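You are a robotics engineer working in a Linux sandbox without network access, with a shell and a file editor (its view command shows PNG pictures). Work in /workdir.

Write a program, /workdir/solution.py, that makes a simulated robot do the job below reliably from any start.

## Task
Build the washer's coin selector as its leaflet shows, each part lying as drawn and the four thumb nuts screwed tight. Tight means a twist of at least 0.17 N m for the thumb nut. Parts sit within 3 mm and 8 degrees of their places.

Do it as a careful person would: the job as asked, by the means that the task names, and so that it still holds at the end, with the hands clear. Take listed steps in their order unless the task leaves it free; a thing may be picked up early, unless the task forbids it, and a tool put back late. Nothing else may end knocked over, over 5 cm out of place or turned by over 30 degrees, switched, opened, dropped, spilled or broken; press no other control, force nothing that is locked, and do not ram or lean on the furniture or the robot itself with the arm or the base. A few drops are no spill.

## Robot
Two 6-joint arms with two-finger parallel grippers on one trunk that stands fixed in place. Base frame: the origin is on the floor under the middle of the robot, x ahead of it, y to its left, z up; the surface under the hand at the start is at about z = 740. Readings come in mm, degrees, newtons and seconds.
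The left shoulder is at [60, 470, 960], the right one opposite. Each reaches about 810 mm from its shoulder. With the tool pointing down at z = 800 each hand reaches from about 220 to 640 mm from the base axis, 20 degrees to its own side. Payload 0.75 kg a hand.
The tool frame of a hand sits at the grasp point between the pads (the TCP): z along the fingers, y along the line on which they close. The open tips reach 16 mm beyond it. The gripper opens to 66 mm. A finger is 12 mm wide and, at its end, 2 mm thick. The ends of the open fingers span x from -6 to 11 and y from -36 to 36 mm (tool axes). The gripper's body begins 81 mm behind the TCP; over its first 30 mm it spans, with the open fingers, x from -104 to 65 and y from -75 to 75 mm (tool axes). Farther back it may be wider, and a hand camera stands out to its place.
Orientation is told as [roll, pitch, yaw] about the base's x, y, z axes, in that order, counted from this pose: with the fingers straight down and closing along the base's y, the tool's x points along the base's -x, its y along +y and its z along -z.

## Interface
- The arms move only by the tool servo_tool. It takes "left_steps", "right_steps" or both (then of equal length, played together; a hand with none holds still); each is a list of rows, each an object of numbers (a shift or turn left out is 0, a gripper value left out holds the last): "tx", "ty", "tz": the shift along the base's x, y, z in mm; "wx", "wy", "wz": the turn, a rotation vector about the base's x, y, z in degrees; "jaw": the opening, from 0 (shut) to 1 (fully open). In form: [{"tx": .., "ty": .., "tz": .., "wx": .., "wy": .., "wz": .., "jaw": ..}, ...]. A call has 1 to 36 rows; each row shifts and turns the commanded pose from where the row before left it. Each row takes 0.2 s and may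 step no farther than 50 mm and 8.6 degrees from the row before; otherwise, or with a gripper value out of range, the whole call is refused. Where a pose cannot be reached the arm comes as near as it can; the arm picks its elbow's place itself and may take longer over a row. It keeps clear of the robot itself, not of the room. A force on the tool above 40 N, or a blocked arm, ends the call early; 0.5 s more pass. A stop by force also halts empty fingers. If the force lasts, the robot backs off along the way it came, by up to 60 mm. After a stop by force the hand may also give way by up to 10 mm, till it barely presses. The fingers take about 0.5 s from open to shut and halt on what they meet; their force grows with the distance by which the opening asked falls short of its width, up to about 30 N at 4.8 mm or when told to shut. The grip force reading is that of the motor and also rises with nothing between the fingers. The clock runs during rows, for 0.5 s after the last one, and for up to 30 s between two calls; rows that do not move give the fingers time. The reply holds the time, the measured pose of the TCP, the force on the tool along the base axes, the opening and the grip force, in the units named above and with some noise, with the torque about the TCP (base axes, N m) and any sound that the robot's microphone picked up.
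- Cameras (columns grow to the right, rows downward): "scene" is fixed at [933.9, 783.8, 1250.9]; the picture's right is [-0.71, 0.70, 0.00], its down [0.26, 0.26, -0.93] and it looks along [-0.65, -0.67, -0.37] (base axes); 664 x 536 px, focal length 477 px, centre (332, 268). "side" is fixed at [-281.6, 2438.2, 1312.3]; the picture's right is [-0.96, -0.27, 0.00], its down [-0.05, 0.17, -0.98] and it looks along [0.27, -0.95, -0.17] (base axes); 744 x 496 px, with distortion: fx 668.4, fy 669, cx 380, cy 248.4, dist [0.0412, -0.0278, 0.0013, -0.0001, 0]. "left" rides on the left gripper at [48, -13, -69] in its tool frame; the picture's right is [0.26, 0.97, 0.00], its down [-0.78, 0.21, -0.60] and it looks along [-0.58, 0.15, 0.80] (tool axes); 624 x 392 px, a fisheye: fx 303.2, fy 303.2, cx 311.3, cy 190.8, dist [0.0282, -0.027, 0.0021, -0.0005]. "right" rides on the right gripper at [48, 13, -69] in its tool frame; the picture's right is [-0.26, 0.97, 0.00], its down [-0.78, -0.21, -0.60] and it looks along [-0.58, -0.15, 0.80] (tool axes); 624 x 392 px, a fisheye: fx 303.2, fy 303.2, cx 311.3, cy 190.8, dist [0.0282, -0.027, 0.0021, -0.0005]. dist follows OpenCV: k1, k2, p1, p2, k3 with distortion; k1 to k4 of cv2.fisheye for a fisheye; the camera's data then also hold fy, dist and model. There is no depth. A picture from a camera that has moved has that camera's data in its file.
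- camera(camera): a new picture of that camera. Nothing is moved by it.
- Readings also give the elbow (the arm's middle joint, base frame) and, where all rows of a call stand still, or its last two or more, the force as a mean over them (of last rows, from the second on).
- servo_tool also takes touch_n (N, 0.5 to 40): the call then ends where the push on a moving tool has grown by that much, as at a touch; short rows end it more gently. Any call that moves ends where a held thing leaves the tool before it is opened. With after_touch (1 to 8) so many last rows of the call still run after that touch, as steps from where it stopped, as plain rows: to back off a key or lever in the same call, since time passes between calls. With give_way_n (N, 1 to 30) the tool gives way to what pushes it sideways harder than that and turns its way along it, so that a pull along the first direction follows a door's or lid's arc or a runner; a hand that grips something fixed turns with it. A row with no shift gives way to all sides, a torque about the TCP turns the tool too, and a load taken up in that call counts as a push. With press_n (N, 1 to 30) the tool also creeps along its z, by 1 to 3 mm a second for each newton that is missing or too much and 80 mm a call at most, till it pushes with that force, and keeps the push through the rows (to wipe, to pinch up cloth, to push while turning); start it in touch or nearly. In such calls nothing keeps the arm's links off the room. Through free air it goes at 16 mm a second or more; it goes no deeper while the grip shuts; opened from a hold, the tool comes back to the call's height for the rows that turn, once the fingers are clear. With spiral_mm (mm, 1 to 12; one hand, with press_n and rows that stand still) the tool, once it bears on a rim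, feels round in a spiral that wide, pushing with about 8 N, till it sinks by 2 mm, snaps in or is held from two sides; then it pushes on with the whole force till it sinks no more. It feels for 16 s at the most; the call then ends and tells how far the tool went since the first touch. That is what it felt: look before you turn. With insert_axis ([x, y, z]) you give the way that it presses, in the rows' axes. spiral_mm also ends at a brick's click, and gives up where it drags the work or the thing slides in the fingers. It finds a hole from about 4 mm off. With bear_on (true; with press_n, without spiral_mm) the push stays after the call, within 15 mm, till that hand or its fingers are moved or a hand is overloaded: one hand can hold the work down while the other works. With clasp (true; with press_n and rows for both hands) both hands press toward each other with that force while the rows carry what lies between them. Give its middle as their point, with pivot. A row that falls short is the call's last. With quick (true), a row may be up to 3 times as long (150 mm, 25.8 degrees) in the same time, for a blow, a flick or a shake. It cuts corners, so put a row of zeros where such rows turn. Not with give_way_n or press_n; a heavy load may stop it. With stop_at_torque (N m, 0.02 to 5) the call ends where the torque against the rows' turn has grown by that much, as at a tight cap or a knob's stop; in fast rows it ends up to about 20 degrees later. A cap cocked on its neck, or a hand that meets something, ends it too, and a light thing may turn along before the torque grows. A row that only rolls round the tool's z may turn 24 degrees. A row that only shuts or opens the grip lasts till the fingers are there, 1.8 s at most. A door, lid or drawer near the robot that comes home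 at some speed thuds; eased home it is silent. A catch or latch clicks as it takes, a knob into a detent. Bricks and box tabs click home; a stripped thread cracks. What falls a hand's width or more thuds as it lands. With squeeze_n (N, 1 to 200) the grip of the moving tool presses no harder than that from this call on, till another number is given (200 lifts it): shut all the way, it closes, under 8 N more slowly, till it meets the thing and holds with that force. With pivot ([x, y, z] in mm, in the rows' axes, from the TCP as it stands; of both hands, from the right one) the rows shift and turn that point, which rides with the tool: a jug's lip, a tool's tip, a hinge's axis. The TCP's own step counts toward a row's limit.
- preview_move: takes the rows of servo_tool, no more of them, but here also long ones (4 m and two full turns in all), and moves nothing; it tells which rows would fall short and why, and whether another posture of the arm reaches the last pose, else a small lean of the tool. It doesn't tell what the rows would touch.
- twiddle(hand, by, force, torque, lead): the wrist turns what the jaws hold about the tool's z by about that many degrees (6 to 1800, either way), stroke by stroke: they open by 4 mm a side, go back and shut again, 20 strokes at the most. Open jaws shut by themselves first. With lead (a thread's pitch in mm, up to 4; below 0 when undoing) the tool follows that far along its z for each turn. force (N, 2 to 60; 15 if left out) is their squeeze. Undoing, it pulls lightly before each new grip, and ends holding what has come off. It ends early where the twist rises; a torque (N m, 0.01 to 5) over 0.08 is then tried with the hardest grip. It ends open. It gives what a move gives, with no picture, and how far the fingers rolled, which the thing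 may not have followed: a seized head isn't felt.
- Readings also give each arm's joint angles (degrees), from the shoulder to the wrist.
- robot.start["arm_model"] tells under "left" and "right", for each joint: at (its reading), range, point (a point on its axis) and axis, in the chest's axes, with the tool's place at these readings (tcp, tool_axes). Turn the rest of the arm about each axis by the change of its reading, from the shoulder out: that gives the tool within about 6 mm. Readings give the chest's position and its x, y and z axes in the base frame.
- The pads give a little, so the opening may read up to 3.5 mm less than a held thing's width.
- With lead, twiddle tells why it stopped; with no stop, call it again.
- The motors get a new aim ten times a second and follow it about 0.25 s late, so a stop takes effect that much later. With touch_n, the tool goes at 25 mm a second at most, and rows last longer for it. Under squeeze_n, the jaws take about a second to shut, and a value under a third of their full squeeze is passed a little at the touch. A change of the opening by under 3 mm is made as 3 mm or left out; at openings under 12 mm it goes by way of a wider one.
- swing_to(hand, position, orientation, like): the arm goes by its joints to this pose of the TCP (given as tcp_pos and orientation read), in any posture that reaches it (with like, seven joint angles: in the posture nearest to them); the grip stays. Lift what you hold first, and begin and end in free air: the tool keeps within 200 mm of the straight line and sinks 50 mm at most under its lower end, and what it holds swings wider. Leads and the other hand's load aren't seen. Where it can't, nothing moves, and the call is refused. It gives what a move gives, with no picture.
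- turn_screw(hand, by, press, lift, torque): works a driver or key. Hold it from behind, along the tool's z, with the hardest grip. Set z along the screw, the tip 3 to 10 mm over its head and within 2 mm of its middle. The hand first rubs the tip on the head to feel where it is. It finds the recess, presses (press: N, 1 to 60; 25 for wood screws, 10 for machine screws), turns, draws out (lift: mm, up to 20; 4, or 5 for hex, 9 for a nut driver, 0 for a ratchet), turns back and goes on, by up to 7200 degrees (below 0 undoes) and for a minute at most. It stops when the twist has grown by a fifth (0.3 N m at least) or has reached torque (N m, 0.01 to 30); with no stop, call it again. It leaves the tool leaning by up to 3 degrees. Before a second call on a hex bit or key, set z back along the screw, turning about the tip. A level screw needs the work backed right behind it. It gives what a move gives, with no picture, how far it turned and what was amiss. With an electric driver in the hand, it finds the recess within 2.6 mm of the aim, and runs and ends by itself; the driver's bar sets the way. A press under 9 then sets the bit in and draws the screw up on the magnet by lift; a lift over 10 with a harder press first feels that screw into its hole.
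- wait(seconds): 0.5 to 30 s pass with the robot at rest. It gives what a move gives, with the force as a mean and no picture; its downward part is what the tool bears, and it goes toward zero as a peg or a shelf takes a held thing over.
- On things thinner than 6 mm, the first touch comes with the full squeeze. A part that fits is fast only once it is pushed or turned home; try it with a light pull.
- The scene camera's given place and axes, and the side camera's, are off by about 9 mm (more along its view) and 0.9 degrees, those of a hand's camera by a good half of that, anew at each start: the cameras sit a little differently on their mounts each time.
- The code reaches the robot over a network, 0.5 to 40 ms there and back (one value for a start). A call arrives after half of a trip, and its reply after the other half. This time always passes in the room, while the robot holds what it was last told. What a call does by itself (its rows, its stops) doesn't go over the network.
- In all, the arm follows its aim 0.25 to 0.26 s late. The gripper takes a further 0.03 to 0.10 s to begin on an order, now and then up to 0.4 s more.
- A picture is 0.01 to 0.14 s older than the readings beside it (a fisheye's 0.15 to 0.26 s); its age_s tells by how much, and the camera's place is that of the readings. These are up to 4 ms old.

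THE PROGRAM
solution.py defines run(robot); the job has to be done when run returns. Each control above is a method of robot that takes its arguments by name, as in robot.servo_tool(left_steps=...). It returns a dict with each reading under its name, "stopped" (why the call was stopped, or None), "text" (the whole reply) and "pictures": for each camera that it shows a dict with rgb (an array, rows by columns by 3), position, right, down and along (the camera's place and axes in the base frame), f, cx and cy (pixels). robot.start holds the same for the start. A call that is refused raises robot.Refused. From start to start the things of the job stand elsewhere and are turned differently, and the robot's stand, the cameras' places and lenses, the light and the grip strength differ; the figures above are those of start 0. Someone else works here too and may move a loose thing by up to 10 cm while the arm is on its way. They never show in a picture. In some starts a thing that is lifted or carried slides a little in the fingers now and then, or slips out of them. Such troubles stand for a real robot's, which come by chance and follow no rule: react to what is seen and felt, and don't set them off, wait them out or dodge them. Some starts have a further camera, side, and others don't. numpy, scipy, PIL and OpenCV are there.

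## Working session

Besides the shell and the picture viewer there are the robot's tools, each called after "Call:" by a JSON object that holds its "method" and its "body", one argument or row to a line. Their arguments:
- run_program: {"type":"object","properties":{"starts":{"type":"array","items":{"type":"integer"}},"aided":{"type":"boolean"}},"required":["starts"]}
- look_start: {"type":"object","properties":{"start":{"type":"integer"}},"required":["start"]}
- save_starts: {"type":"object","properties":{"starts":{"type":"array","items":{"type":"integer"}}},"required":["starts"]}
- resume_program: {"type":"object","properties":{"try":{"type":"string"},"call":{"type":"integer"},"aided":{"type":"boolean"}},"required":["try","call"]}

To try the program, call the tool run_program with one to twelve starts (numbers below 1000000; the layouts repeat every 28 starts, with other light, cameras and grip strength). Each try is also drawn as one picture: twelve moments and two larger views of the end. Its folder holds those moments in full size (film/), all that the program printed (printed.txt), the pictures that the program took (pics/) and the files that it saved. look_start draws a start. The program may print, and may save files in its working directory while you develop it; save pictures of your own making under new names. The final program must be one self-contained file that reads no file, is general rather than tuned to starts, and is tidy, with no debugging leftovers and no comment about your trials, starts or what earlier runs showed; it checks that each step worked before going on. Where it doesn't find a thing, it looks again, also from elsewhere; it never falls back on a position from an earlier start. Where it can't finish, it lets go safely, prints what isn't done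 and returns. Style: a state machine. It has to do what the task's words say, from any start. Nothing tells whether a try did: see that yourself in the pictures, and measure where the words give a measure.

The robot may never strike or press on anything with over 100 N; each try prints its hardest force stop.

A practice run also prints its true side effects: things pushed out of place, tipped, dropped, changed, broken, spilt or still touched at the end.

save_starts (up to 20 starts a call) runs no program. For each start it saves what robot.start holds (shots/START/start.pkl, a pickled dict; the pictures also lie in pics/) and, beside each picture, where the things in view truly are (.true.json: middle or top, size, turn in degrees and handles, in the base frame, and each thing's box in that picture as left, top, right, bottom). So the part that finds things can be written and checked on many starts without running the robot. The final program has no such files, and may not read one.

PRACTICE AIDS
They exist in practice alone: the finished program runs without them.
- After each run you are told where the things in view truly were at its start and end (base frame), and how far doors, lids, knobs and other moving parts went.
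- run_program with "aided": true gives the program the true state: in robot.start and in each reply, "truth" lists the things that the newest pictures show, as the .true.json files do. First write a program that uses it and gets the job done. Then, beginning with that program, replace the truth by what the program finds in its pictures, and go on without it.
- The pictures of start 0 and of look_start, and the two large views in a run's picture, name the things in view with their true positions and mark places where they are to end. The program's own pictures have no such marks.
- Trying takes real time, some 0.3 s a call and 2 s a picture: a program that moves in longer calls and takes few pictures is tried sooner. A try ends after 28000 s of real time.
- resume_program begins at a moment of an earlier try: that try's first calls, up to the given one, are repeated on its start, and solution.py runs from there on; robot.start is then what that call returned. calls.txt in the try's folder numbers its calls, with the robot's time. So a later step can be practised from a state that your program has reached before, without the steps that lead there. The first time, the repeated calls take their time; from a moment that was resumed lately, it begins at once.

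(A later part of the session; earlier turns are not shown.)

```bash
cd /workdir && cat src/h_finding.py
```

```text
# ------------------------------------------------------------------------------------------------ finding things

def green_picture(picture):
    """The picture with nothing in it but the borders of green areas."""
    green = np.clip(greenness(picture.smooth) / 0.08, -1, 1)[..., None] * np.full(3, 60.0) + 128
    return Picture({**picture.data, "rgb": np.uint8(green)}, picture.camera, picture.blockers)


def find_mat(pictures):
    """The mat's pose from pictures that show all of it, or None."""
    points = level_grid(pose(t=(0, 0, MAT)), np.arange(100, 900, 5.0), np.arange(-850, 850, 5.0))
    votes = np.zeros(points.shape[:2])
    for picture in pictures:
        rgb, seen = top_view(picture, points)
        votes += np.sign(greenness(rgb) - 0.02) * seen / np.linalg.norm(points - picture.eye, axis=2) ** 4
    _, labels, stats, _ = cv2.connectedComponentsWithStats(cv2.morphologyEx(np.uint8(votes > 0), cv2.MORPH_OPEN, np.ones((5, 5))))
    if len(stats) < 2:
        return None
    patch = points[labels == 1 + stats[1:, cv2.CC_STAT_AREA].argmax()]
    centre, sides, turn = cv2.minAreaRect(patch[:, :2].astype(np.float32))
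    turn = (turn + 90 * (sides[1] > sides[0])) % 180 - 180
    fit = fit_pose(MAT_GREEN, [green_picture(picture) for picture in pictures], pose(spin(turn * EZ), (*centre, MAT)),
                   stiffness([0.02, 0.02, 2], [10, 10, 0.1]), (16, 10, 6, 4))
    note("mat", sides, fit.score, fit.T[:3, 3], heading(fit.T[:, 0]))  #D
    return fit.T if np.abs(np.sort(sides)[::-1] - 2 * MAT_HALF).max() < 60 else None


def find_leaflet(mat, pictures):
    """The pose of the leaflet on its easel behind the mat, or None."""
    guesses = [mat @ pose(spin(turn * EZ) @ spin(LEAFLET_SLOPE * EX), (u, 235, -7))
               for u in range(-200, 201, 40) for turn in (-5, 0, 5)]
    prior = stiffness([0.1, 0.1, 4], [20, 20, 0.5])
    best = max((fit_pose(LEAFLET, pictures, guess, prior, (28, 16, 8, 4, 2)) for guess in guesses), key=lambda fit: fit.score)
    note("leaflet", best.score, (inverse(mat) @ best.T)[:3, 3], heading((inverse(mat) @ best.T)[:, 0]))  #D
    return best.T if best.score > 0.25 else None


CELL = 1.5
BENCH_US, BENCH_VS = np.arange(-560, 560, CELL), np.arange(-203, 275, CELL)


def colour_gap(rgb, ground):
    """How much colours differ from a ground colour, in hue and in brightness; 1 is a clear difference."""
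    ratio = np.log((rgb + 25) / (ground + 25.0))
    light = ratio.mean(-1, keepdims=True)
    return np.linalg.norm(ratio - light, axis=-1) / 0.12, np.abs(light[..., 0]) / 0.35


def oddness(rgb, on_green):
    """From 0 to 1: how much each colour of a top view differs from its surroundings, unless it runs on in a line."""
    image = np.uint8(np.clip(rgb, 0, 255))
    grounds = [cv2.medianBlur(image, 35)]
    for axis in (0, 1):
        index = np.clip(np.arange(0, image.shape[axis], 3) + np.arange(-56, 57, 7)[:, None], 0, image.shape[axis] - 1)
        grounds.append(cv2.resize(np.median(np.take(image, index, axis), axis), image.shape[1::-1]))
    odd = np.min([np.hypot(*colour_gap(rgb, ground)) for ground in grounds], axis=0)
    if on_green.sum() > 2000:
        unlike_mat = 1.3 * colour_gap(rgb, np.median(rgb[on_green], axis=0))[0]
        odd = np.where(on_green, np.maximum(np.minimum(odd, unlike_mat), np.minimum(unlike_mat, 1 - greenness(rgb) / 0.04)), odd)
    return odd ** 4 / (1 + odd ** 4)


def odd_map(world, pictures, with_plate):
    """The bench's grid of points, and how odd they look in the pictures that show them best."""
    points = level_grid(shifted(world.mat, 3 * EZ), BENCH_US, BENCH_VS)
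    on_plate = world.plate_depth(points) > 0
    points[on_plate, 2] = world.floor(points[on_plate]) + (7 if with_plate else 0)
    green = (world.mat_depth(points) > 10) & ~on_plate
    total, weights = np.zeros(green.shape), np.full(green.shape, 1e-9)
    fixed = [(shape, T, 3.0) for shape, T in world.walls()] + [(BATTENS, world.mat, 3.0), (PLATE_BLOCK, world.plate, 4.0)]
    for picture in pictures:
        foot = carry(inverse(world.mat), picture.eye)
        window = np.ix_(np.abs(BENCH_US - foot[0]) < 240, np.abs(BENCH_VS - foot[1]) < 280)
        rgb, seen = top_view(picture.placed(picture.camera, picture.blockers + fixed), points[window])
        weight = seen * (200 / np.linalg.norm(points[window] - picture.eye, axis=2)) ** 8
        total[window] += oddness(rgb, seen & green[window]) * weight
        weights[window] += weight
    return points, total / weights * (weights > 0.003)


def odd_places(points, odd):
    """The middles of the odd patches, the oddest first."""
    solid = cv2.morphologyEx(cv2.GaussianBlur(odd, (0, 0), 1.5), cv2.MORPH_OPEN, np.ones((4, 4)))
    places = []
    while solid.max() > 0.22 and len(places) < 60:
        peak = np.unravel_index(solid.argmax(), solid.shape)
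        labels = cv2.connectedComponents(np.uint8(solid > 0.5 * solid[peak]))[1]
        patch = (labels == labels[peak]) & (np.linalg.norm(points - points[peak], axis=2) < 70)
        places.append(points[patch].mean(0))
        solid[cv2.dilate(np.uint8(patch), np.ones((7, 7))) > 0] = 0
    return places


def along_ray(picture, T, z):
    """T, slid along the camera's line of sight to the height z."""
    way = T[:3, 3] - picture.eye
    return pose(T[:3, :3], picture.eye + way * (z - picture.eye[2]) / way[2])


def supports(world, kind, place, upright):
    """The floors that a part at this place may rest on, each with a tilt that an edge under it may give it."""
    level = np.eye(3)
    if kind is COVER:
        return [(MAT + 14, level), (MAT, level)]
    depth, hinge_line = world.mat_depth(place), np.cross(EZ, world.outward(place))
    found = [(MAT, level)] * int(depth > -9) + [(TABLE, level)] * int(depth < 3)
    if upright and -kind.shape.reach - 3 < depth < 8:
        found += [(TABLE, spin(hinge_line * tilt)) for tilt in (16, 30)]
    depth = world.plate_depth(place)
    if depth > -kind.shape.reach:
        top = float(world.floor(place, kind.shape.reach))
        tilts = [spin(spin(EZ * turn) @ EX * 22) for turn in range(0, 360, 60)]
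        found = found * int(depth < 3) + [(top, level)] + [(top if depth > 0 else MAT, tilt) for tilt in tilts]
    return found


def candidates(world, kind, picture, place, span_mm, rests):
    """Poses of a part of this kind near the place that match the picture, the best first, as (score, pose)."""
    span = int(span_mm * picture.focal[0] / np.linalg.norm(place - picture.eye))
    found = []
    for up in rests:
        for floor, tilt in supports(world, kind, place, up[2] > 0.99):
            for R in attitudes(kind, up, min(15, 190 / kind.shape.reach)):
                z = resting_height(kind, tilt @ R, floor)
                score, T = picture.best_shift(kind.shape, along_ray(picture, pose(tilt @ R, place), z), span)
                found.append((score, along_ray(picture, T, z)))
    return sorted(found, key=lambda entry: -entry[0])


def lying_prior(world, kind, T):
    """How far a part's pose may be from one that is guessed from its support."""
    at_edge = abs(world.mat_depth(T[:3, 3]) + kind.shape.reach / 2) < kind.shape.reach / 2 + 8
    if at_edge or world.plate_depth(T[:3, 3]) > -kind.shape.reach and kind is not COVER:
        return stiffness([5, 5, 8], [10, 10, 2])
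    return stiffness([0.6, 0.6, 8], [10, 10, 1.2])


def refit(world, kind, picture, T, span_mm):
    """Fits the part to a picture, from a pose that may be off sideways by span_mm."""
    span = int(span_mm * picture.focal[0] / np.linalg.norm(T[:3, 3] - picture.eye))
    T = along_ray(picture, picture.best_shift(kind.shape, T, span)[1], T[2, 3])
    fits = [fit_pose(kind.shape, [picture], T @ like, lying_prior(world, kind, T), (4, 3, 2)) for like in kind.lookalikes]
    return max(fits, key=lambda fit: fit.score)


def best_views(pictures, place, count):
    """The pictures that show the place and its surroundings from nearest."""
    around = place + np.array([[0, 0, 0], [14, 0, 0], [-14, 0, 0], [0, 14, 0], [0, -14, 0]])
    clear = [picture for picture in pictures if picture.shows(around).all()]
    return sorted(clear, key=lambda picture: np.linalg.norm(picture.eye - place))[:count]


def tinted(tint, colours):
    """The share of the colours that have the tint. Those that glare may have paled count less."""
    hue, saturation, value = cv2.cvtColor(np.float32(colours).reshape(1, -1, 3) / 255, cv2.COLOR_RGB2HSV)[0].T
    hue, saturation_fits, value_fits = ((x >= low) & (x <= high + 0.01)
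                                        for x, (low, high) in zip(((hue + 90) % 360 - 90, saturation, value), tint))
    hue |= saturation < 0.13
    paled = (value > 0.6) & (saturation < 0.5) & (hue & (value < 0.85) if tint in (DARK, WHITE, STEEL) else hue | (value > 0.97))
    return float(np.maximum(hue & saturation_fits & value_fits, 0.45 * paled).mean())


def likeness(kind, picture, fit):
    """From 0 to 1: how much what the picture shows at the fitted pose looks like such a part."""
    inner = carry(fit.T, np.vstack([(cloud_of(solid)[::3] - solid.middle) * 0.7 + solid.middle for solid in kind.shape.solids]))
    inner = inner[picture.shows(inner) & (inner[:, 2] > fit.T[2, 3] + 3 if kind.shape.is_polished else True)]
    if len(inner) < 5:
        return 0.0
    share = tinted(kind.tint, picture.colours(picture.project(inner)))
    if kind is SWITCH:
        button = picture.project(carry(fit.T, (cloud_of(kind.shape.solids[1]) - [-8, 8, 0]) * 0.6 + [-8, 8.5, 0]))
        share = min(share, 0.45) + min(tinted(RED, picture.colours(button)), 0.3) / 2
    return (fit.score + fit.weakest) / 2 * min(1.0, 0.4 + share)


def recognise(world, kind, views, place, span_mm=14):
    """The likeliest part of this kind near the place."""
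    def best_among(rests):
        best = Thing(kind, pose(t=place))
        for _, T in candidates(world, kind, views[0], place, span_mm, rests)[:4]:
            fit = refit(world, kind, views[0], T, 1)
            score = likeness(kind, views[0], fit)
            best = Thing(kind, fit.T, score) if score > best.score else best
        others = [likeness(kind, view, refit(world, kind, view, best.T, 8)) for view in views[1:]]
        best.score = np.mean(sorted([best.score, *others])[-2:])
        return best

    upright = best_among([EZ])
    tipped = [up for up in rests_of(kind)[1:] if mass_height(kind, up) < 12.5]
    if not tipped or upright.score > 0.62 and world.mat_depth(place) > 10:
        return upright
    other = best_among(tipped)
    other.score -= 0.06
    return max(upright, other, key=lambda thing: thing.score)


def find_again(world, thing, picture):
    """The part near its known pose. That pose is preferred to other ways of lying which look much the same."""
    fit = refit(world, thing.kind, picture, thing.T, 12)
    same = Thing(thing.kind, fit.T, likeness(thing.kind, picture, fit))
    if same.score > 0.62:
        return same
    other = recognise(world, thing.kind, [picture], thing.T[:3, 3])
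    return other if other.score > same.score + 0.07 else same


def find_at_seat(world, thing, pictures):
    """A fitted part, from pictures that are told in the plate's frame: in its seat, hanging over it, cocked on its
    pocket's rim or upside down."""
    kind, seat = thing.kind, thing.seat
    others = world.fitted_blockers(np.eye(4), without=thing) + [(POCKETS, np.eye(4), 2.0)]
    views = [picture.placed(picture.camera, picture.blockers + others) for picture in pictures]
    rises = {0.0, kind.short_of_seat or 4.0, kind.catch}
    starts, prior = [(shifted(seat, rise * EZ), 0.04 * (rise <= kind.short_of_seat)) for rise in rises], stiffness(3, 2.5)
    if kind.catch == POCKET_TOP:
        cocked = (turned(seat, spin(EZ * turn) @ EX * 14, seat[:3, 3] - 3 * EZ) for turn in range(0, 360, 45))
        starts, prior = starts + [(shifted(T, 2 * EZ), 0.0) for T in cocked], stiffness(1, 0.6)
    if kind is NUT:
        starts += [(T @ pose(spin(180 * EX)), 0.0) for T, _ in starts]
    finds = []
    for start, bonus in starts:
        fit = fit_pose(kind.shape, views, start, prior, (5, 3, 2))
        share = np.median([likeness(kind, view, Fit(fit.T, 1.0, 1.0)) for view in views])
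        finds.append(Thing(kind, fit.T, fit.score * share + bonus))
    return max(finds, key=lambda found: found.score)


def is_home(thing, found):
    step = step_between(thing.seat, found.T)
    return (found.score > 0.3 and np.linalg.norm(step[:3]) < 7 and np.linalg.norm(step[3:5]) < 2.8
            and -4 < step[5] < 2.3 + (0 if thing.is_tight else thing.kind.short_of_seat))


def overlap(world, a, b, gap=0.0):
    """Whether two parts come nearer to each other than the gap."""
    A, B = world.pose_of(a), world.pose_of(b)
    return np.linalg.norm(A[:3, 3] - B[:3, 3]) < a.kind.shape.reach + b.kind.shape.reach + gap and \
        a.kind.shape.distance(carry(inverse(A) @ B, cloud_of(b.kind.shape))).min() < gap


# The anvil's plain outline is matched by many things, and the clear cover's faint one is never matched well.
ALLOWANCES = {ANVIL: -0.08, COVER: 0.08}


def take_stock(world, pictures, near=None, with_plate=False):
    """Adds the missing parts that the pictures show to the world. Returns the finds that are too doubtful for that."""
    def accept(things, least):
        for thing in sorted(things, key=lambda thing: -thing.score):
            if (thing.score > least and world.missing(thing.kind) and not world.explains(thing.T[:3, 3], 5)
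                    and not any(overlap(world, thing, other, -1.0) for other in world.things)):
                world.things.append(thing)
                note("  found", thing.kind.name, thing.score, thing.T[:3, 3], "tilt", angle(thing.T[:3, 2], EZ))  #D

    places = [place for place in odd_places(*odd_map(world, pictures, with_plate)) if world.wall_gap(place) > 4]
    if near is not None:
        places = [place for place in places if 8 < np.linalg.norm(place - near) < 40] + [near]
    finds, disc = [], level_grid(np.eye(4), *[np.arange(-10, 11, 2.0)] * 2)
    for place in places:
        views = best_views(pictures, place, 3)
        if views and not world.explains(place):
            kinds = [kind for kind in KINDS if world.missing(kind)
                     and max(tinted(kind.tint, view.colours(view.project(place + disc))) for view in views) > 0.12]
            things = [recognise(world, kind, views, place) for kind in kinds]
            for thing in things:
                thing.score += ALLOWANCES.get(thing.kind, 0.0)
            accept(things, 0.72)
            finds += things
    note("  finds", *[f"{t.kind.name} {t.score:.2f} {t.T[:2, 3].round()};" for t in sorted(finds, key=lambda t: -t.score) if t not in world.things][:8])  #D
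    accept(finds, 0.6 if near is None else 0.45)
    return [thing for thing in finds if thing.score > 0.25 and thing not in world.things]
```

```bash
cd /workdir && sed -n 1,330p src/i_job.py
```

```text
# ------------------------------------------------------------------------------------------------ the job

NEAR_VIEWS = [(290, 20), (430, 20), (430, 180), (290, 180), (290, 340), (430, 340), (430, 500), (290, 500)]
FAR_VIEWS = [20, 180, 340, 500]
# Views of the plate for calibration: the tool's turn, its least lean, its distance, and the aim's offset.
PLATE_VIEWS = [(0, 0, 130, 0, 0), (80, 0, 110, 0, 0), (-80, 0, 110, 0, 0), (0, 30, 100, 0, 0), (0, -10, 80, -20, 60)]
# Tries at getting a part in: by how much it is shifted from where it seems to belong, or None for feeling round.
PECKS = [0, 0, None, 1, -1, None, 2, -2]
GENTLE_SQUEEZE = 7.0
PITCH, TIGHT_TWIST, AMPLE_TWIST = 1.0, 0.175, 0.25


class PlateLost(Exception):
    """The plate is not where it was."""


class Screwing:
    """The work on one nut. It was last seen `offset` from its stud's known place, and `running` holds the twists that
    were read while it turned freely."""

    def __init__(self, stroke):
        self.stroke, self.offset, self.running = stroke, np.zeros(3), []
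        self.early_stops = self.firm_passes = 0


class Job:
    """The state machine. Each state is a method that returns the next state, or None at the end."""

    def __init__(self, robot):
        self.arms = [Arm(robot, side) for side in ("left", "right")]
        self.world = World(Calibration(self.arms))
        self.leads, self.last_place, self.doubts, self.is_inspected = [], None, [], False
        self.arm = self.thing = self.seat = self.move = self.stance = self.goal = self.target = self.screwing = None
        self.counts = Counter()

    def run(self, state):
        while state:
            note("==", state.__name__, getattr(getattr(self.thing, "kind", None), "name", ""), getattr(self.arm, "side", ""))  #D
            checkpoint(self, state)  #D
            try:
                state = state()
            except Slipped:
                state = self.slipped
            except Hindered as error:
                note("hindered", error)  #D
                state = self.hindered
            except PlateLost:
                state = self.find_plate

    def too_often(self, what, limit):
        self.counts[what] += 1
        return self.counts[what] > limit

    # ---- moving and looking

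    def park(self, arm):
        self.steer(arm, pose(TOOL_DOWN, (300, 430 * arm.sign, 940)))

    def steer(self, arm, T, opening=None):
        """Travels to T, by way of stops nearer to the shoulder if the straight route would graze a wall."""
        def drawn_in(T, mm):
            return shifted(T, mm * unit((arm.shoulder - T[:3, 3]) * [1, 1, 0]))

        def gap(stops):
            points = np.r_[GRIPPER_CORNERS, arm.load.corners] if arm.load else GRIPPER_CORNERS
            return min(self.world.wall_gap(carry(arm.pose_at(joints), points)) for joints in arm.route(stops))

        ways = [[T]] + [[drawn_in(arm.tool, mm), drawn_in(T, mm), T] for mm in (50, 100)]
        arm.travel(*(ways[0] if self.world.mat is None else max(ways, key=lambda stops: min(round(gap(stops)), 15))), opening=opening)

    def go(self, arm, T, opening=None):
        for other in self.arms:
            if other is not arm and other.tool[1, 3] * other.sign < 380:
                self.park(other)
        self.arm = arm
        self.steer(arm, T, opening)

    def look(self):
        return self.arm.look(self.world.blockers())

    def come_down(self, T):
        return self.arm.come_down(T, self.world.blockers())

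    def view(self, arm, target, distance, turn=0.0, least_lean=-15):
        self.go(arm, viewpoint(arm, np.asarray(target, float), distance, turn, least_lean), None if arm.load else FULL_OPENING)
        return self.look()

    def nearest_arm(self, place):
        return min(self.arms, key=lambda arm: np.linalg.norm(arm.shoulder - place))

    def sight_plate(self, picture):
        """Finds the plate in a near picture and learns from it. Returns its pose as this posture of the arm has it."""
        world = self.world
        prior = stiffness([0.3, 0.3, 0.6], [1.5, 1.5, 0.7])
        fit = fit_pose(PLATE, [picture], picture.best_shift(PLATE, world.plate, 6)[1], prior, expected=world.plate)
        if fit.score < 0.45:
            moved = search_plate(picture, world.plate, 6, 10)
            fit = moved if moved.score > fit.score + 0.04 else fit
        step = step_between(world.plate, fit.T)
        note("  sight", fit.score, fit.count, step)  #D
        keep("plate", picture, [("plate", fit.T)])  #D
        if fit.score < 0.38:
            raise PlateLost
        if np.linalg.norm(step[3:5]) > 3 or abs(step[2]) > 1.5:
            world.calibration.loosen()
        world.calibration.add(picture, fit)
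        return picture.arm.pose_at(picture.joints) @ inverse(picture.tool) @ fit.T

    def on_plate(self, picture):
        """The picture, told in the frame of the plate that it shows."""
        back = inverse(self.sight_plate(picture))
        picture.locate()
        return picture.placed(back @ picture.camera, [(shape, back @ T, margin) for shape, T, margin in picture.blockers])

    def side_view(self, seat, pictures):
        """One more picture of a seat, from a direction as unlike those of the others as the arm allows."""
        arm, target = self.arm, (self.world.plate @ seat)[:3, 3]
        known = [self.world.plate[:3, :3] @ (picture.eye - seat[:3, 3]) for picture in pictures]
        tools = [viewpoint(arm, target, 80, turn, lean) for turn in (-70, 0, 70) for lean in (0, 20)]
        self.go(arm, max(tools, key=lambda tool: min(angle((tool @ arm.mount)[:3, 3] - target, way) for way in known)))
        return self.on_plate(self.look())

    def sight_load(self, picture):
        """Finds how the part lies in the fingers, also if it has slid. Returns whether it was seen."""
        load, tool = picture.arm.load, picture.tool
        kind = load.thing.kind

        def fitted(T, looseness):
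            prior = stiffness([1.0, 2.0 * looseness, 1.0], [1.2 * looseness, 0.15, looseness], tool[:3, :3])
            return fit_pose(kind.shape, [picture], tool @ T, prior, (5, 3, 2))

        fit = fitted(load.anchor, 1.0)
        if fit.score < 0.5:
            starts = [shifted(turned(load.anchor, [0, tip, skew], PAD), [x, 0, z]) for tip in range(-30, 31, 10)
                      for skew in ([0] if kind.is_round else [0, -8, 8]) for x in range(-6, 7, 3) for z in range(-4, 9, 4)]
            starts.sort(key=lambda T: -picture.best_shift(kind.shape, tool @ T, 4)[0])
            slid = max((fitted(T, 2.0) for T in starts[:8]), key=lambda fit: fit.score)
            note("! slid?", fit.score, slid.score, step_between(load.anchor, inverse(tool) @ slid.T))  #D
            if slid.score > max(fit.score + 0.12, 0.55):
                fit, load.anchor = slid, inverse(tool) @ slid.T
        note("  load", fit.score, fit.weakest, step_between(load.anchor, inverse(tool) @ fit.T), (inverse(tool) @ fit.T)[:3, 3])  #D
        keep("load", picture, [(kind, fit.T)])  #D
        if fit.score > 0.4:
            load.T = inverse(tool) @ fit.T
        picture.blockers.append((kind.shape, tool @ load.T, 1.0))
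        return fit.score > 0.4

    def aim(self, picture):
        """From a picture of the load and the plate: the tool's pose at which the load would be in its seat."""
        self.sight_load(picture)
        return self.sight_plate(picture) @ self.goal @ inverse(self.arm.load.T)

    def let_go(self, opening):
        """Opens the fingers and draws them back."""
        arm = self.arm
        arm.load = None
        arm.set_opening(opening)
        arm.follow(arm.line(shifted(arm.tool, HOVER * way_up(arm.tool)), 6.0), FULL_OPENING, at_end=True)

    # ---- states: taking stock

    def survey(self):
        """Looks over the bench, calibrates both arms on the plate, and finds the parts."""
        world, pictures = self.world, []
        if self.too_often("survey", 3):
            return self.finish
        shift = 25 * (self.counts["survey"] - 1)
        for arm in self.arms:
            taken = [self.view(arm, (x + shift, (y + shift) * arm.sign, MAT), 170) for x, y in NEAR_VIEWS]
            if not find_mount(arm, taken):
                return self.survey
            pictures += taken
        guess = max((guess_plate(picture.locate()) for picture in pictures if abs(picture.eye[1]) < 330), key=lambda found: found[0])[1]
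        far = []
        for arm in sorted(self.arms, key=lambda arm: -arm.sign * guess[1, 3]):
            for turn, lean, distance, x, y in PLATE_VIEWS:
                picture = self.view(arm, guess[:3, 3] + [x, y * arm.sign, 0], distance, turn, lean)
                is_first = not world.calibration.counts[arm.side]
                fit = search_plate(picture, guess_plate(picture)[1] if is_first else guess, 8 if is_first else 4, 12)
                note("  plate", fit.score, fit.count, step_between(guess, fit.T))  #D
                if fit.score > 0.45:
                    world.calibration.add(picture, fit)
                    guess = world.plate
            if world.calibration.counts[arm.side] < 3:
                return self.survey
            far += [self.view(arm, (guess[0, 3] + 110, y * arm.sign, MAT), 170, 0, 10) for y in FAR_VIEWS]
        pictures = [picture.locate() for picture in pictures + far]
        world.mat = find_mat(pictures)
        if world.mat is None:
            return self.survey
        world.leaflet = find_leaflet(world.mat, [picture for picture in pictures[-len(far):] if abs(picture.eye[1]) < 300])
        for picture in pictures:
            picture.blockers += world.blockers()
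        self.leads = take_stock(world, pictures)
        return self.choose

    def search(self):
        """Looks for a missing part: round where it was last, closely at doubtful finds, then all over the bench."""
        world = self.world
        self.leads = [lead for lead in self.leads if world.missing(lead.kind) and not world.explains(lead.T[:3, 3])]
        if self.last_place is not None:
            place, self.last_place = self.last_place, None
            pictures = [self.view(self.nearest_arm(place), place, 150, turn) for turn in (0, 60, -60)]
            self.leads += take_stock(world, pictures, with_plate=world.plate_depth(place) > -20)
        elif self.leads:
            place = max(self.leads, key=lambda lead: lead.score).T[:3, 3]
            take_stock(world, [self.view(self.nearest_arm(place), place, 85, turn) for turn in (-30, 30)], near=place)
            self.leads = [lead for lead in self.leads if np.linalg.norm(lead.T[:3, 3] - place) > 25]
        elif not any(map(world.missing, KINDS)):
            return self.choose
        elif self.too_often("sweep", 4):
            return self.finish
        else:
            turn = 35 * (-1) ** self.counts["sweep"]
            spots = level_grid(world.mat, np.arange(-480, 481, 160), (-130, 10, 150)).reshape(-1, 3)
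            pictures = [self.view(self.nearest_arm(spot), spot, 170, turn) for spot in spots]
            self.leads = take_stock(world, pictures, with_plate=self.counts["sweep"] > 1)
        return self.choose

    def find_plate(self):
        """Finds the plate again after it has moved."""
        world = self.world
        if self.too_often("plate lost", 8):
            return self.finish
        for turn in (0, 50, -50):
            picture = self.view(self.arm, world.plate[:3, 3], 140, turn).locate()
            rough = max((search_plate(picture, guess, 8, 12) for guess in (world.plate, guess_plate(picture)[1])),
                        key=lambda fit: fit.score)
            fit = fit_pose(PLATE, [picture.locate(world.fitted_blockers(rough.T))], rough.T, stiffness(3, 10))
            note("  plate", fit.score, fit.count, step_between(world.plate, fit.T))  #D
            if fit.score > 0.42:
                world.calibration.loosen()
                world.calibration.add(picture, fit)
                return self.carry if self.arm.load else self.choose
        return self.find_plate

    # ---- states: moving a part

    def choose(self):
        """Takes up the leaflet's next open step, and plans a part's next move."""
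        world = self.world
        if self.doubts:
            self.thing = self.doubts[-1]
            place = world.pose_of(self.thing)[:3, 3]
            arm = self.nearest_arm(place)
            self.go(arm, viewpoint(arm, place, 70))
            return self.check
        for self.thing in world.slack_nuts():
            return self.start_nut
        if self.last_place is not None or any(world.missing(lead.kind) for lead in self.leads):
            return self.search
        kinds = next((step for step in LEAFLET_STEPS if any(map(world.open_seats, step))), [])
        if kinds in ([], [COVER]) and not self.is_inspected:
            return self.inspect
        for thing in [thing for thing in world.things if thing.seat is None and thing.kind not in kinds]:
            if not self.too_often(("vetted", thing), 3):
                if gets_hemmed_in(world, self.arms, thing) and self.plan_aside(thing):
                    return self.approach
                self.counts["vetted", thing] += 3
        for kind in kinds:
            if world.missing(kind):
                return self.search
            for self.thing, self.seat in pairings(world, self.arms, kind):
                self.move = plan_move(world, self.arms, self.thing, self.seat, 5.0 * (1 + self.counts["relay", id(self.seat)]))
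                if self.move:
                    note("  plan", kind.name, self.move.arm.side, "cost", self.move.cost, "seat" if self.move.to_seat else "relay", "leans", lean_of(self.move.pick.tool), lean_of(self.move.place.tool), "width", self.move.hold.grip.width, self.thing.T[:3, 3])  #D
                    return self.finish if self.too_often(("approach", id(self.seat)), 30) else self.approach
        return self.make_way if kinds else self.finish

    def plan_aside(self, thing):
        """Plans to lay a part elsewhere before its turn. Returns whether there is a way."""
        self.thing, self.seat = thing, self.world.open_seats(thing.kind)[0]
        self.move = plan_relay(self.world, self.arms, thing)
        note("! aside", thing.kind.name, thing.T[:3, 3], self.move and self.move.cost)  #D
        return self.move is not None

    def make_way(self):
        """There is no way to take the part: looks at it anew, and if that does not help, takes a neighbour away."""
        world, thing = self.world, self.thing
        note("! no plan", thing.kind.name, thing.T[:3, 3], angle(thing.T[:3, 2], EZ))  #D
        if self.too_often(("no way", thing.kind), 5):
            return self.finish
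        if self.counts["no way", thing.kind] % 2 == 0:
            neighbours = [other for other in world.things if other is not thing and other.seat is None]
            for other in sorted(neighbours, key=lambda other: np.linalg.norm(other.T[:3, 3] - thing.T[:3, 3])):
                if overlap(world, thing, other, 40) and self.plan_aside(other):
                    return self.approach
        self.leads.append(thing)
        world.things.remove(thing)
        return self.search

    def approach(self):
        """Hovers over the part and makes sure that it lies as planned."""
        thing, pick = self.thing, self.move.pick
        self.go(self.move.arm, shifted(pick.tool, HOVER * way_up(pick.tool)), min(pick.opening + 16, FULL_OPENING))
        picture = self.look()
        seen = find_again(self.world, thing, picture)
        note("  seen", seen.score, step_between(thing.T, nearest_twin(thing.kind, seen.T, thing.T)))  #D
        keep("seen", picture, [(thing.kind, seen.T)])  #D
        if seen.score < 0.4:
            return self.lose()
        change = self.correct(seen.T)
        is_as_planned = np.linalg.norm(change[:3]) < 10 and np.linalg.norm(change[3:]) < 16
        return self.grasp if is_as_planned and strain(self.arm, pick.tool) < NO_WAY else self.choose

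    def correct(self, T):
        """Takes T as the part's pose, and lets the planned pick follow. Returns the change."""
        kind, old = self.thing.kind, self.thing.T
        new = nearest_twin(kind, levelled(kind, T), old)
        self.thing.T, self.move.pick.tool = new, new @ inverse(old) @ self.move.pick.tool
        return step_between(old, new)

    def lose(self):
        self.world.things.remove(self.thing)
        self.last_place = np.r_[self.thing.T[:2, 3], MAT]
        return self.choose

    def grasp(self):
        """Lines the fingers up over the part, goes down round it, shuts them, lifts it and checks that it is held."""
        arm, thing, pick, grip = self.arm, self.thing, self.move.pick, self.move.hold.grip
        kind, up = thing.kind, way_up(pick.tool)
        tips = carry(pick.tool, fingers(round(pick.opening)).corners)[:, 2].min()
        above = (carry(thing.T, kind.shape.corners)[:, 2].max() + 3 - tips) / up[2]
        arm.follow(arm.line(shifted(pick.tool, (above + 8) * up), 8.0), pick.opening)
        for height in (above, 0, 0, 0):
            picture = self.come_down(shifted(pick.tool, height * up))
            start = picture.best_shift(kind.shape, thing.T, 8)[1]
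            fit = fit_pose(kind.shape, [picture], start, stiffness([1.5, 1.5, 4], [2, 2, 1.2]), (4, 3, 2), thing.T)
```

```bash
cd /workdir && sed -n 330,600p src/i_job.py; cat x.py; cat ed.py
```

```text
            fit = fit_pose(kind.shape, [picture], start, stiffness([1.5, 1.5, 4], [2, 2, 1.2]), (4, 3, 2), thing.T)
            note("  near", fit.score, fit.weakest, step_between(thing.T, fit.T))  #D
            keep("near", picture, [(kind, fit.T)])  #D
            if fit.score < 0.3:
                return self.give_up_hold
            self.correct(fit.T)
            if not height and arm.miss(pick.tool) < 2.0:
                break
        if arm.miss(pick.tool) > 4.0 or arm.tool[2, 3] > pick.tool[2, 3] + 5:
            return self.give_up_hold
        before = arm.tool
        arm.shut(GENTLE_SQUEEZE)
        note("  gentle", arm.opening, arm.reply[arm.side + "_finger_force"], step_between(before, arm.tool))  #D
        if arm.opening > grip.width - 4:
            arm.shut()
        note("  grip", arm.opening, "of", grip.width, arm.reply[arm.side + "_finger_force"], step_between(before, arm.tool))  #D
        if not -4 < arm.opening - grip.width < 2.5:
            return self.give_up_hold
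        arm.load = Load(thing, grip, pinched(kind, grip, inverse(before) @ thing.T))
        self.counts["peck"] = self.counts["balked"] = self.counts["lay"] = 0
        arm.rise(30)
        self.sight_load(self.look())
        arm.load.anchor = arm.load.T
        return self.carry

    def give_up_hold(self):
        note("! give up hold")  #D
        self.thing.failed_holds.append(self.move.hold)
        self.arm.trim = None
        self.let_go(self.move.pick.opening)
        return self.choose

    def carry(self):
        """Plans where the part goes, as it now lies in the fingers."""
        world, arm, thing = self.world, self.arm, self.thing
        held = arm.load.T
        self.stance = self.move.to_seat and seat_site(world, arm, thing, [Hold(arm.load.grip, inverse(held))], self.seat).best(0, 60)
        if not self.stance:
            return self.set_down
        self.goal = inverse(world.plate) @ self.stance.tool @ held
        self.go(arm, shifted(self.stance.tool, (thing.kind.catch + 14) * EZ))
        self.target = self.aim(self.look())
        return self.carry if self.has_pivoted(held) and not self.too_often("peck", len(PECKS)) else self.insert

    def set_down(self):
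        """Lays the part on the mat; failing that, back where it was; failing that, below the fingers."""
        world, arm, thing = self.world, self.arm, self.thing
        hold, part = Hold(arm.load.grip, inverse(arm.load.T)), arm.tool @ arm.load.T
        self.counts["relay", id(self.seat)] += 1
        self.stance = None
        if not self.too_often("lay", 1):
            poses, costs = resting_places(world, self.arms, thing, self.seat)
            self.stance = poses and floor_site(world, arm, thing, [hold], poses, costs).best(0, NO_WAY)
        below = pose(part[:3, :3], [*part[:2, 3], resting_height(thing.kind, part[:3, :3], float(world.floor(part[:3, 3])))])
        self.stance = self.stance or Stance((thing.T if self.counts["lay"] < 3 else below) @ hold.tool, hold.grip.width + 8, 0.0)
        T = self.stance.tool
        self.go(arm, shifted(T, 12 * EZ))
        self.come_down(shifted(T, 3 * EZ))
        arm.lower(shifted(T, -EZ), 1.5)
        part = arm.tool @ arm.load.T
        thing.T = settled(thing.kind, part, float(world.floor(part[:3, 3])))
        self.let_go(self.stance.opening)
        return self.choose

    def insert(self):
        """Lines the part up just over its pins, studs or pocket, and tries whether it goes in."""
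        arm, kind = self.arm, self.thing.kind
        if self.too_often("peck", len(PECKS)):
            self.thing.failed_holds.append(self.move.hold)
            return self.set_down
        shift, held = PECKS[self.counts["peck"] - 1], arm.load.T
        offset = (shift or 0) * unit(np.cross(arm.tool[:3, 1], EZ)) + kind.catch * EZ
        for tolerance in (0.5, 0.5, 0.6, 0.7, 0.9):
            self.target = self.aim(self.come_down(shifted(self.target, offset + 2.5 * EZ)))
            if self.has_pivoted(held):
                return self.carry
            if arm.miss(shifted(self.target, offset + 2.5 * EZ)) < tolerance:
                break
        entered = shifted(self.target, offset - 4.5 * EZ)
        feels = shift is None and kind.catch <= PIN_TOP
        for attempt in (lambda: arm.dip(entered), arm.feel_for_hole if feels else lambda: arm.lower(entered, 2.5)):
            attempt()
            way_home = (self.aim(self.look()) @ arm.load.T - arm.tool @ arm.load.T)[:3, 3]
            note("  peck" if self.counts["peck"] == 1 else "! peck", shift, -way_home, "catch", kind.catch)  #D
            if self.has_pivoted(held):
                return self.carry
            if -way_home[2] < kind.catch - 2.2 and np.linalg.norm(way_home[:2]) < 3.2:
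                self.target = pose(entered[:3, :3], arm.tool[:3, 3] + way_home)
                return self.put_home
        arm.rise(8)
        return self.insert

    def has_pivoted(self, held):
        return np.linalg.norm(step_between(held, self.arm.load.T)[:3]) > 6

    def put_home(self):
        """Slides the part down into its seat and lets go."""
        self.arm.lower(shifted(self.target, self.thing.kind.short_of_seat * EZ), 3.0)
        note("  home", step_between(self.target, self.arm.tool))  #D
        self.thing.seat, self.is_inspected = self.seat, False
        self.doubts.append(self.thing)
        self.let_go(self.stance.opening)
        return self.check

    def check(self):
        """Looks from several sides whether a part sits in its seat. If not, it counts as loose again."""
        world, thing = self.world, self.thing
        pictures = [self.on_plate(self.look())]
        for _ in range(3):
            pictures.append(self.side_view(thing.seat, pictures))
            found = find_at_seat(world, thing, pictures)
            note("  CHECK", thing.kind.name, len(pictures), found.score, step_between(thing.seat, found.T))  #D
            [keep("check", picture, [(thing.kind, found.T)]) for picture in pictures[-2 + (len(pictures) > 2):]]  #D
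            if is_home(thing, found):
                break
        self.doubts.remove(thing)
        thing.is_tight &= is_home(thing, found)
        if is_home(thing, found):
            height = found.T[2, 3] - thing.seat[2, 3]
            thing.height = height if abs(height - thing.height) > 3.5 else thing.height
            return self.choose
        note("! not home")  #D
        thing.seat, thing.T, thing.height = None, world.plate @ found.T, thing.kind.short_of_seat
        return self.choose if found.score > 0.42 else self.lose()

    def inspect(self):
        """Before the cover goes on, and at the end: looks whether what was fitted still sits."""
        world, pictures = self.world, []
        for arm in self.arms:
            target = world.plate[:3, 3] + 45 * arm.sign * EY
            pictures += [self.on_plate(self.view(arm, target, 105, turn, lean)) for turn, lean in ((-50, 0), (50, 15))]
        for thing in world.uncovered():
            if thing.seat is not None:
                found = find_at_seat(world, thing, pictures)
                note("  INSPECT", thing.kind.name, found.score, step_between(thing.seat, found.T))  #D
                self.doubts += [] if is_home(thing, found) else [thing]
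        self.is_inspected = True
        return self.choose

    # ---- states: screwing a nut down

    def start_nut(self):
        """Plans the strokes that turn the nut."""
        self.screwing = Screwing(plan_stroke(self.world, self.arms, self.thing))
        if not self.screwing.stroke or self.too_often(("start nut", id(self.thing.seat)), 6):
            return self.finish
        note("! stroke", self.screwing.stroke.arm.side, self.screwing.stroke.span, lean_of(self.screwing.stroke.tool))  #D
        return self.turn_nut

    def grip_nut(self):
        """Shuts the fingers on the nut's rim. Returns the nut's middle, or None if it is not there."""
        world, nut, screwing, arm = self.world, self.thing, self.screwing, self.screwing.stroke.arm
        rise = np.clip(nut.height, 0, NUT.short_of_seat) * EZ
        middle, T = shifted(world.pose_of(nut), rise), shifted(world.plate @ screwing.stroke.tool, rise + 0.5 * EZ)
        self.go(arm, shifted(T, screwing.offset + 14 * EZ), Stroke.OPENING)
        for _ in range(4):
            picture = arm.come_down(shifted(T, screwing.offset), world.blockers(without=nut))
            expected = shifted(middle, screwing.offset)
            start = along_ray(picture, picture.best_shift(NUT.shape, expected, 6)[1], middle[2, 3])
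            fit = fit_pose(NUT.shape, [picture], start, stiffness(0.5, [2, 2, 0.4]), (4, 3, 2), expected)
            note("  nut", fit.score, fit.T[:3, 3] - middle[:3, 3], "height", nut.height)  #D
            keep("nut", picture, [(NUT, fit.T)])  #D
            screwing.offset = (fit.T - middle)[:3, 3] * [1, 1, 0]
            if fit.score < 0.25 or np.linalg.norm(screwing.offset) > 5:
                return None
            if arm.miss(shifted(T, screwing.offset)) < 1.3:
                break
        arm.shut()
        note("  nutgrip", arm.opening, arm.reply[arm.side + "_finger_force"], step_between(shifted(T, screwing.offset), arm.tool))  #D
        return middle[:3, 3] + screwing.offset if 21 < arm.opening < 27 else None

    def release_nut(self):
        if self.arm.opening < 20:
            self.arm.relax()
            self.arm.rise(20)
        self.arm.set_opening(Stroke.OPENING)

    def doubt_nut(self):
        note("! doubt nut", self.thing.height)  #D
        self.doubts.append(self.thing)
        self.release_nut()
        return self.choose

    def turn_nut(self):
        """Turns the nut down by one stroke. It is seated when it gets stiff near the end of its thread."""
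        nut, screwing, middle = self.thing, self.screwing, self.grip_nut()
        arm = self.arm
        if middle is None or screwing.early_stops > 3:
            return self.doubt_nut
        nut.height -= PITCH * max(8, arm.screw(arm.tool, middle, np.arange(8, screwing.stroke.span + 1, 8), 0.12)) / 360
        is_stiff = bool(arm.reply["stopped"])
        note("  turned", nut.height, "twist", arm.twist, "open", arm.opening, arm.reply[arm.side + "_force"])  #D
        screwing.running += [] if is_stiff or nut.height < 0.5 else [arm.twist]
        screwing.early_stops += is_stiff
        self.release_nut()
        return self.nip_up if nut.height < (2.5 if is_stiff else -0.4) else self.turn_nut

    def nip_up(self):
        """Turns the nut on in small steps and reads the twist, until that is ample or the fingers have slipped."""
        nut, screwing, middle = self.thing, self.screwing, self.grip_nut()
        arm = self.arm
        if middle is None:
            return self.doubt_nut
        start, friction, twists = arm.tool, np.median(screwing.running + [0.07]), []
        for turn in np.arange(2.5, 46, 2.5):
            arm.screw(start, middle, [turn], 1.0)
            twists.append(arm.twist - friction)
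            if sum(twist > AMPLE_TWIST for twist in twists) > 1 or arm.opening < 20:
                break
        note("! nip", nut.height, "friction", friction, "max", max(twists))  #D
        note("  twists", np.array(twists), arm.opening)  #D
        self.release_nut()
        screwing.firm_passes += sum(twist > TIGHT_TWIST for twist in twists) > 1
        if screwing.firm_passes > 1:
            nut.is_tight, nut.height, self.is_inspected = True, 0.0, False
            arm.rise(30)
            return self.choose
        if self.too_often(("nip up", id(nut.seat)), 12):
            return self.finish
        if max(twists) > 0.1:
            return self.nip_up
        nut.height = max(nut.height, 0.5)
        return self.turn_nut

    # ---- states: troubles and the end

    def slipped(self):
        """The part has fallen: it is looked for below the fingers."""
        arm = self.arm
        note("! slipped")  #D
        self.thing.T, arm.load = arm.tool @ arm.load.T, None
        arm.rise(30)
        return self.lose()

    def hindered(self):
        """Backs away from what stopped the arm, and goes on in another way if that was not the first time."""
        arm = self.arm
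        if self.too_often("hindered", 25):
            return self.finish
        arm.relax()
        if not arm.load and arm.opening < Stroke.OPENING - 2:
            arm.set_opening(arm.opening + 6)
        arm.rise(25)
        if self.counts["hindered"] > 18 or self.counts["finish"]:
            return self.finish
        if self.move:
            self.thing.failed_holds.append(self.move.hold)
        if arm.load:
            return self.set_down if self.too_often("balked", 1) else self.carry
        return self.survey if self.world.mat is None else self.choose

    def finish(self):
        """Lays down what is held, takes the hands away and tells what is not done."""
        world = self.world
        if not self.too_often("finish", 5):
            if self.arm and self.arm.load:
                self.set_down()
            for arm in sorted(self.arms, key=lambda arm: arm is not self.arm):
                self.park(arm)
        undone = [f"{kind.name} not fitted" for kind in KINDS for _ in world.open_seats(kind)]
        undone += ["nut not tight" for _ in world.slack_nuts()]
        print("Not done: " + ", ".join(undone) if undone else "The coin selector is built.")


def run(robot):
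    job = Job(robot)
    job.run(job.survey)
LIMIT=1900
import os;os.chdir('/workdir')
def sub(f,a,b,n=1):
    f=f if '.' in f else [('src/'+x) for x in sorted(os.listdir('src')) if x.startswith(f)][0]
    s=open(f).read(); assert a in s,(f,a); open(f,'w').write(s.replace(a,b,n))
def between(f,a,b,new):
    """replace from the start of a up to (not including) b"""
    f=f if '.' in f else [('src/'+x) for x in sorted(os.listdir('src')) if x.startswith(f)][0]
    s=open(f).read(); i=s.index(a); j=s.index(b,i+len(a)) if b else len(s); open(f,'w').write(s[:i]+new+s[j:])
```

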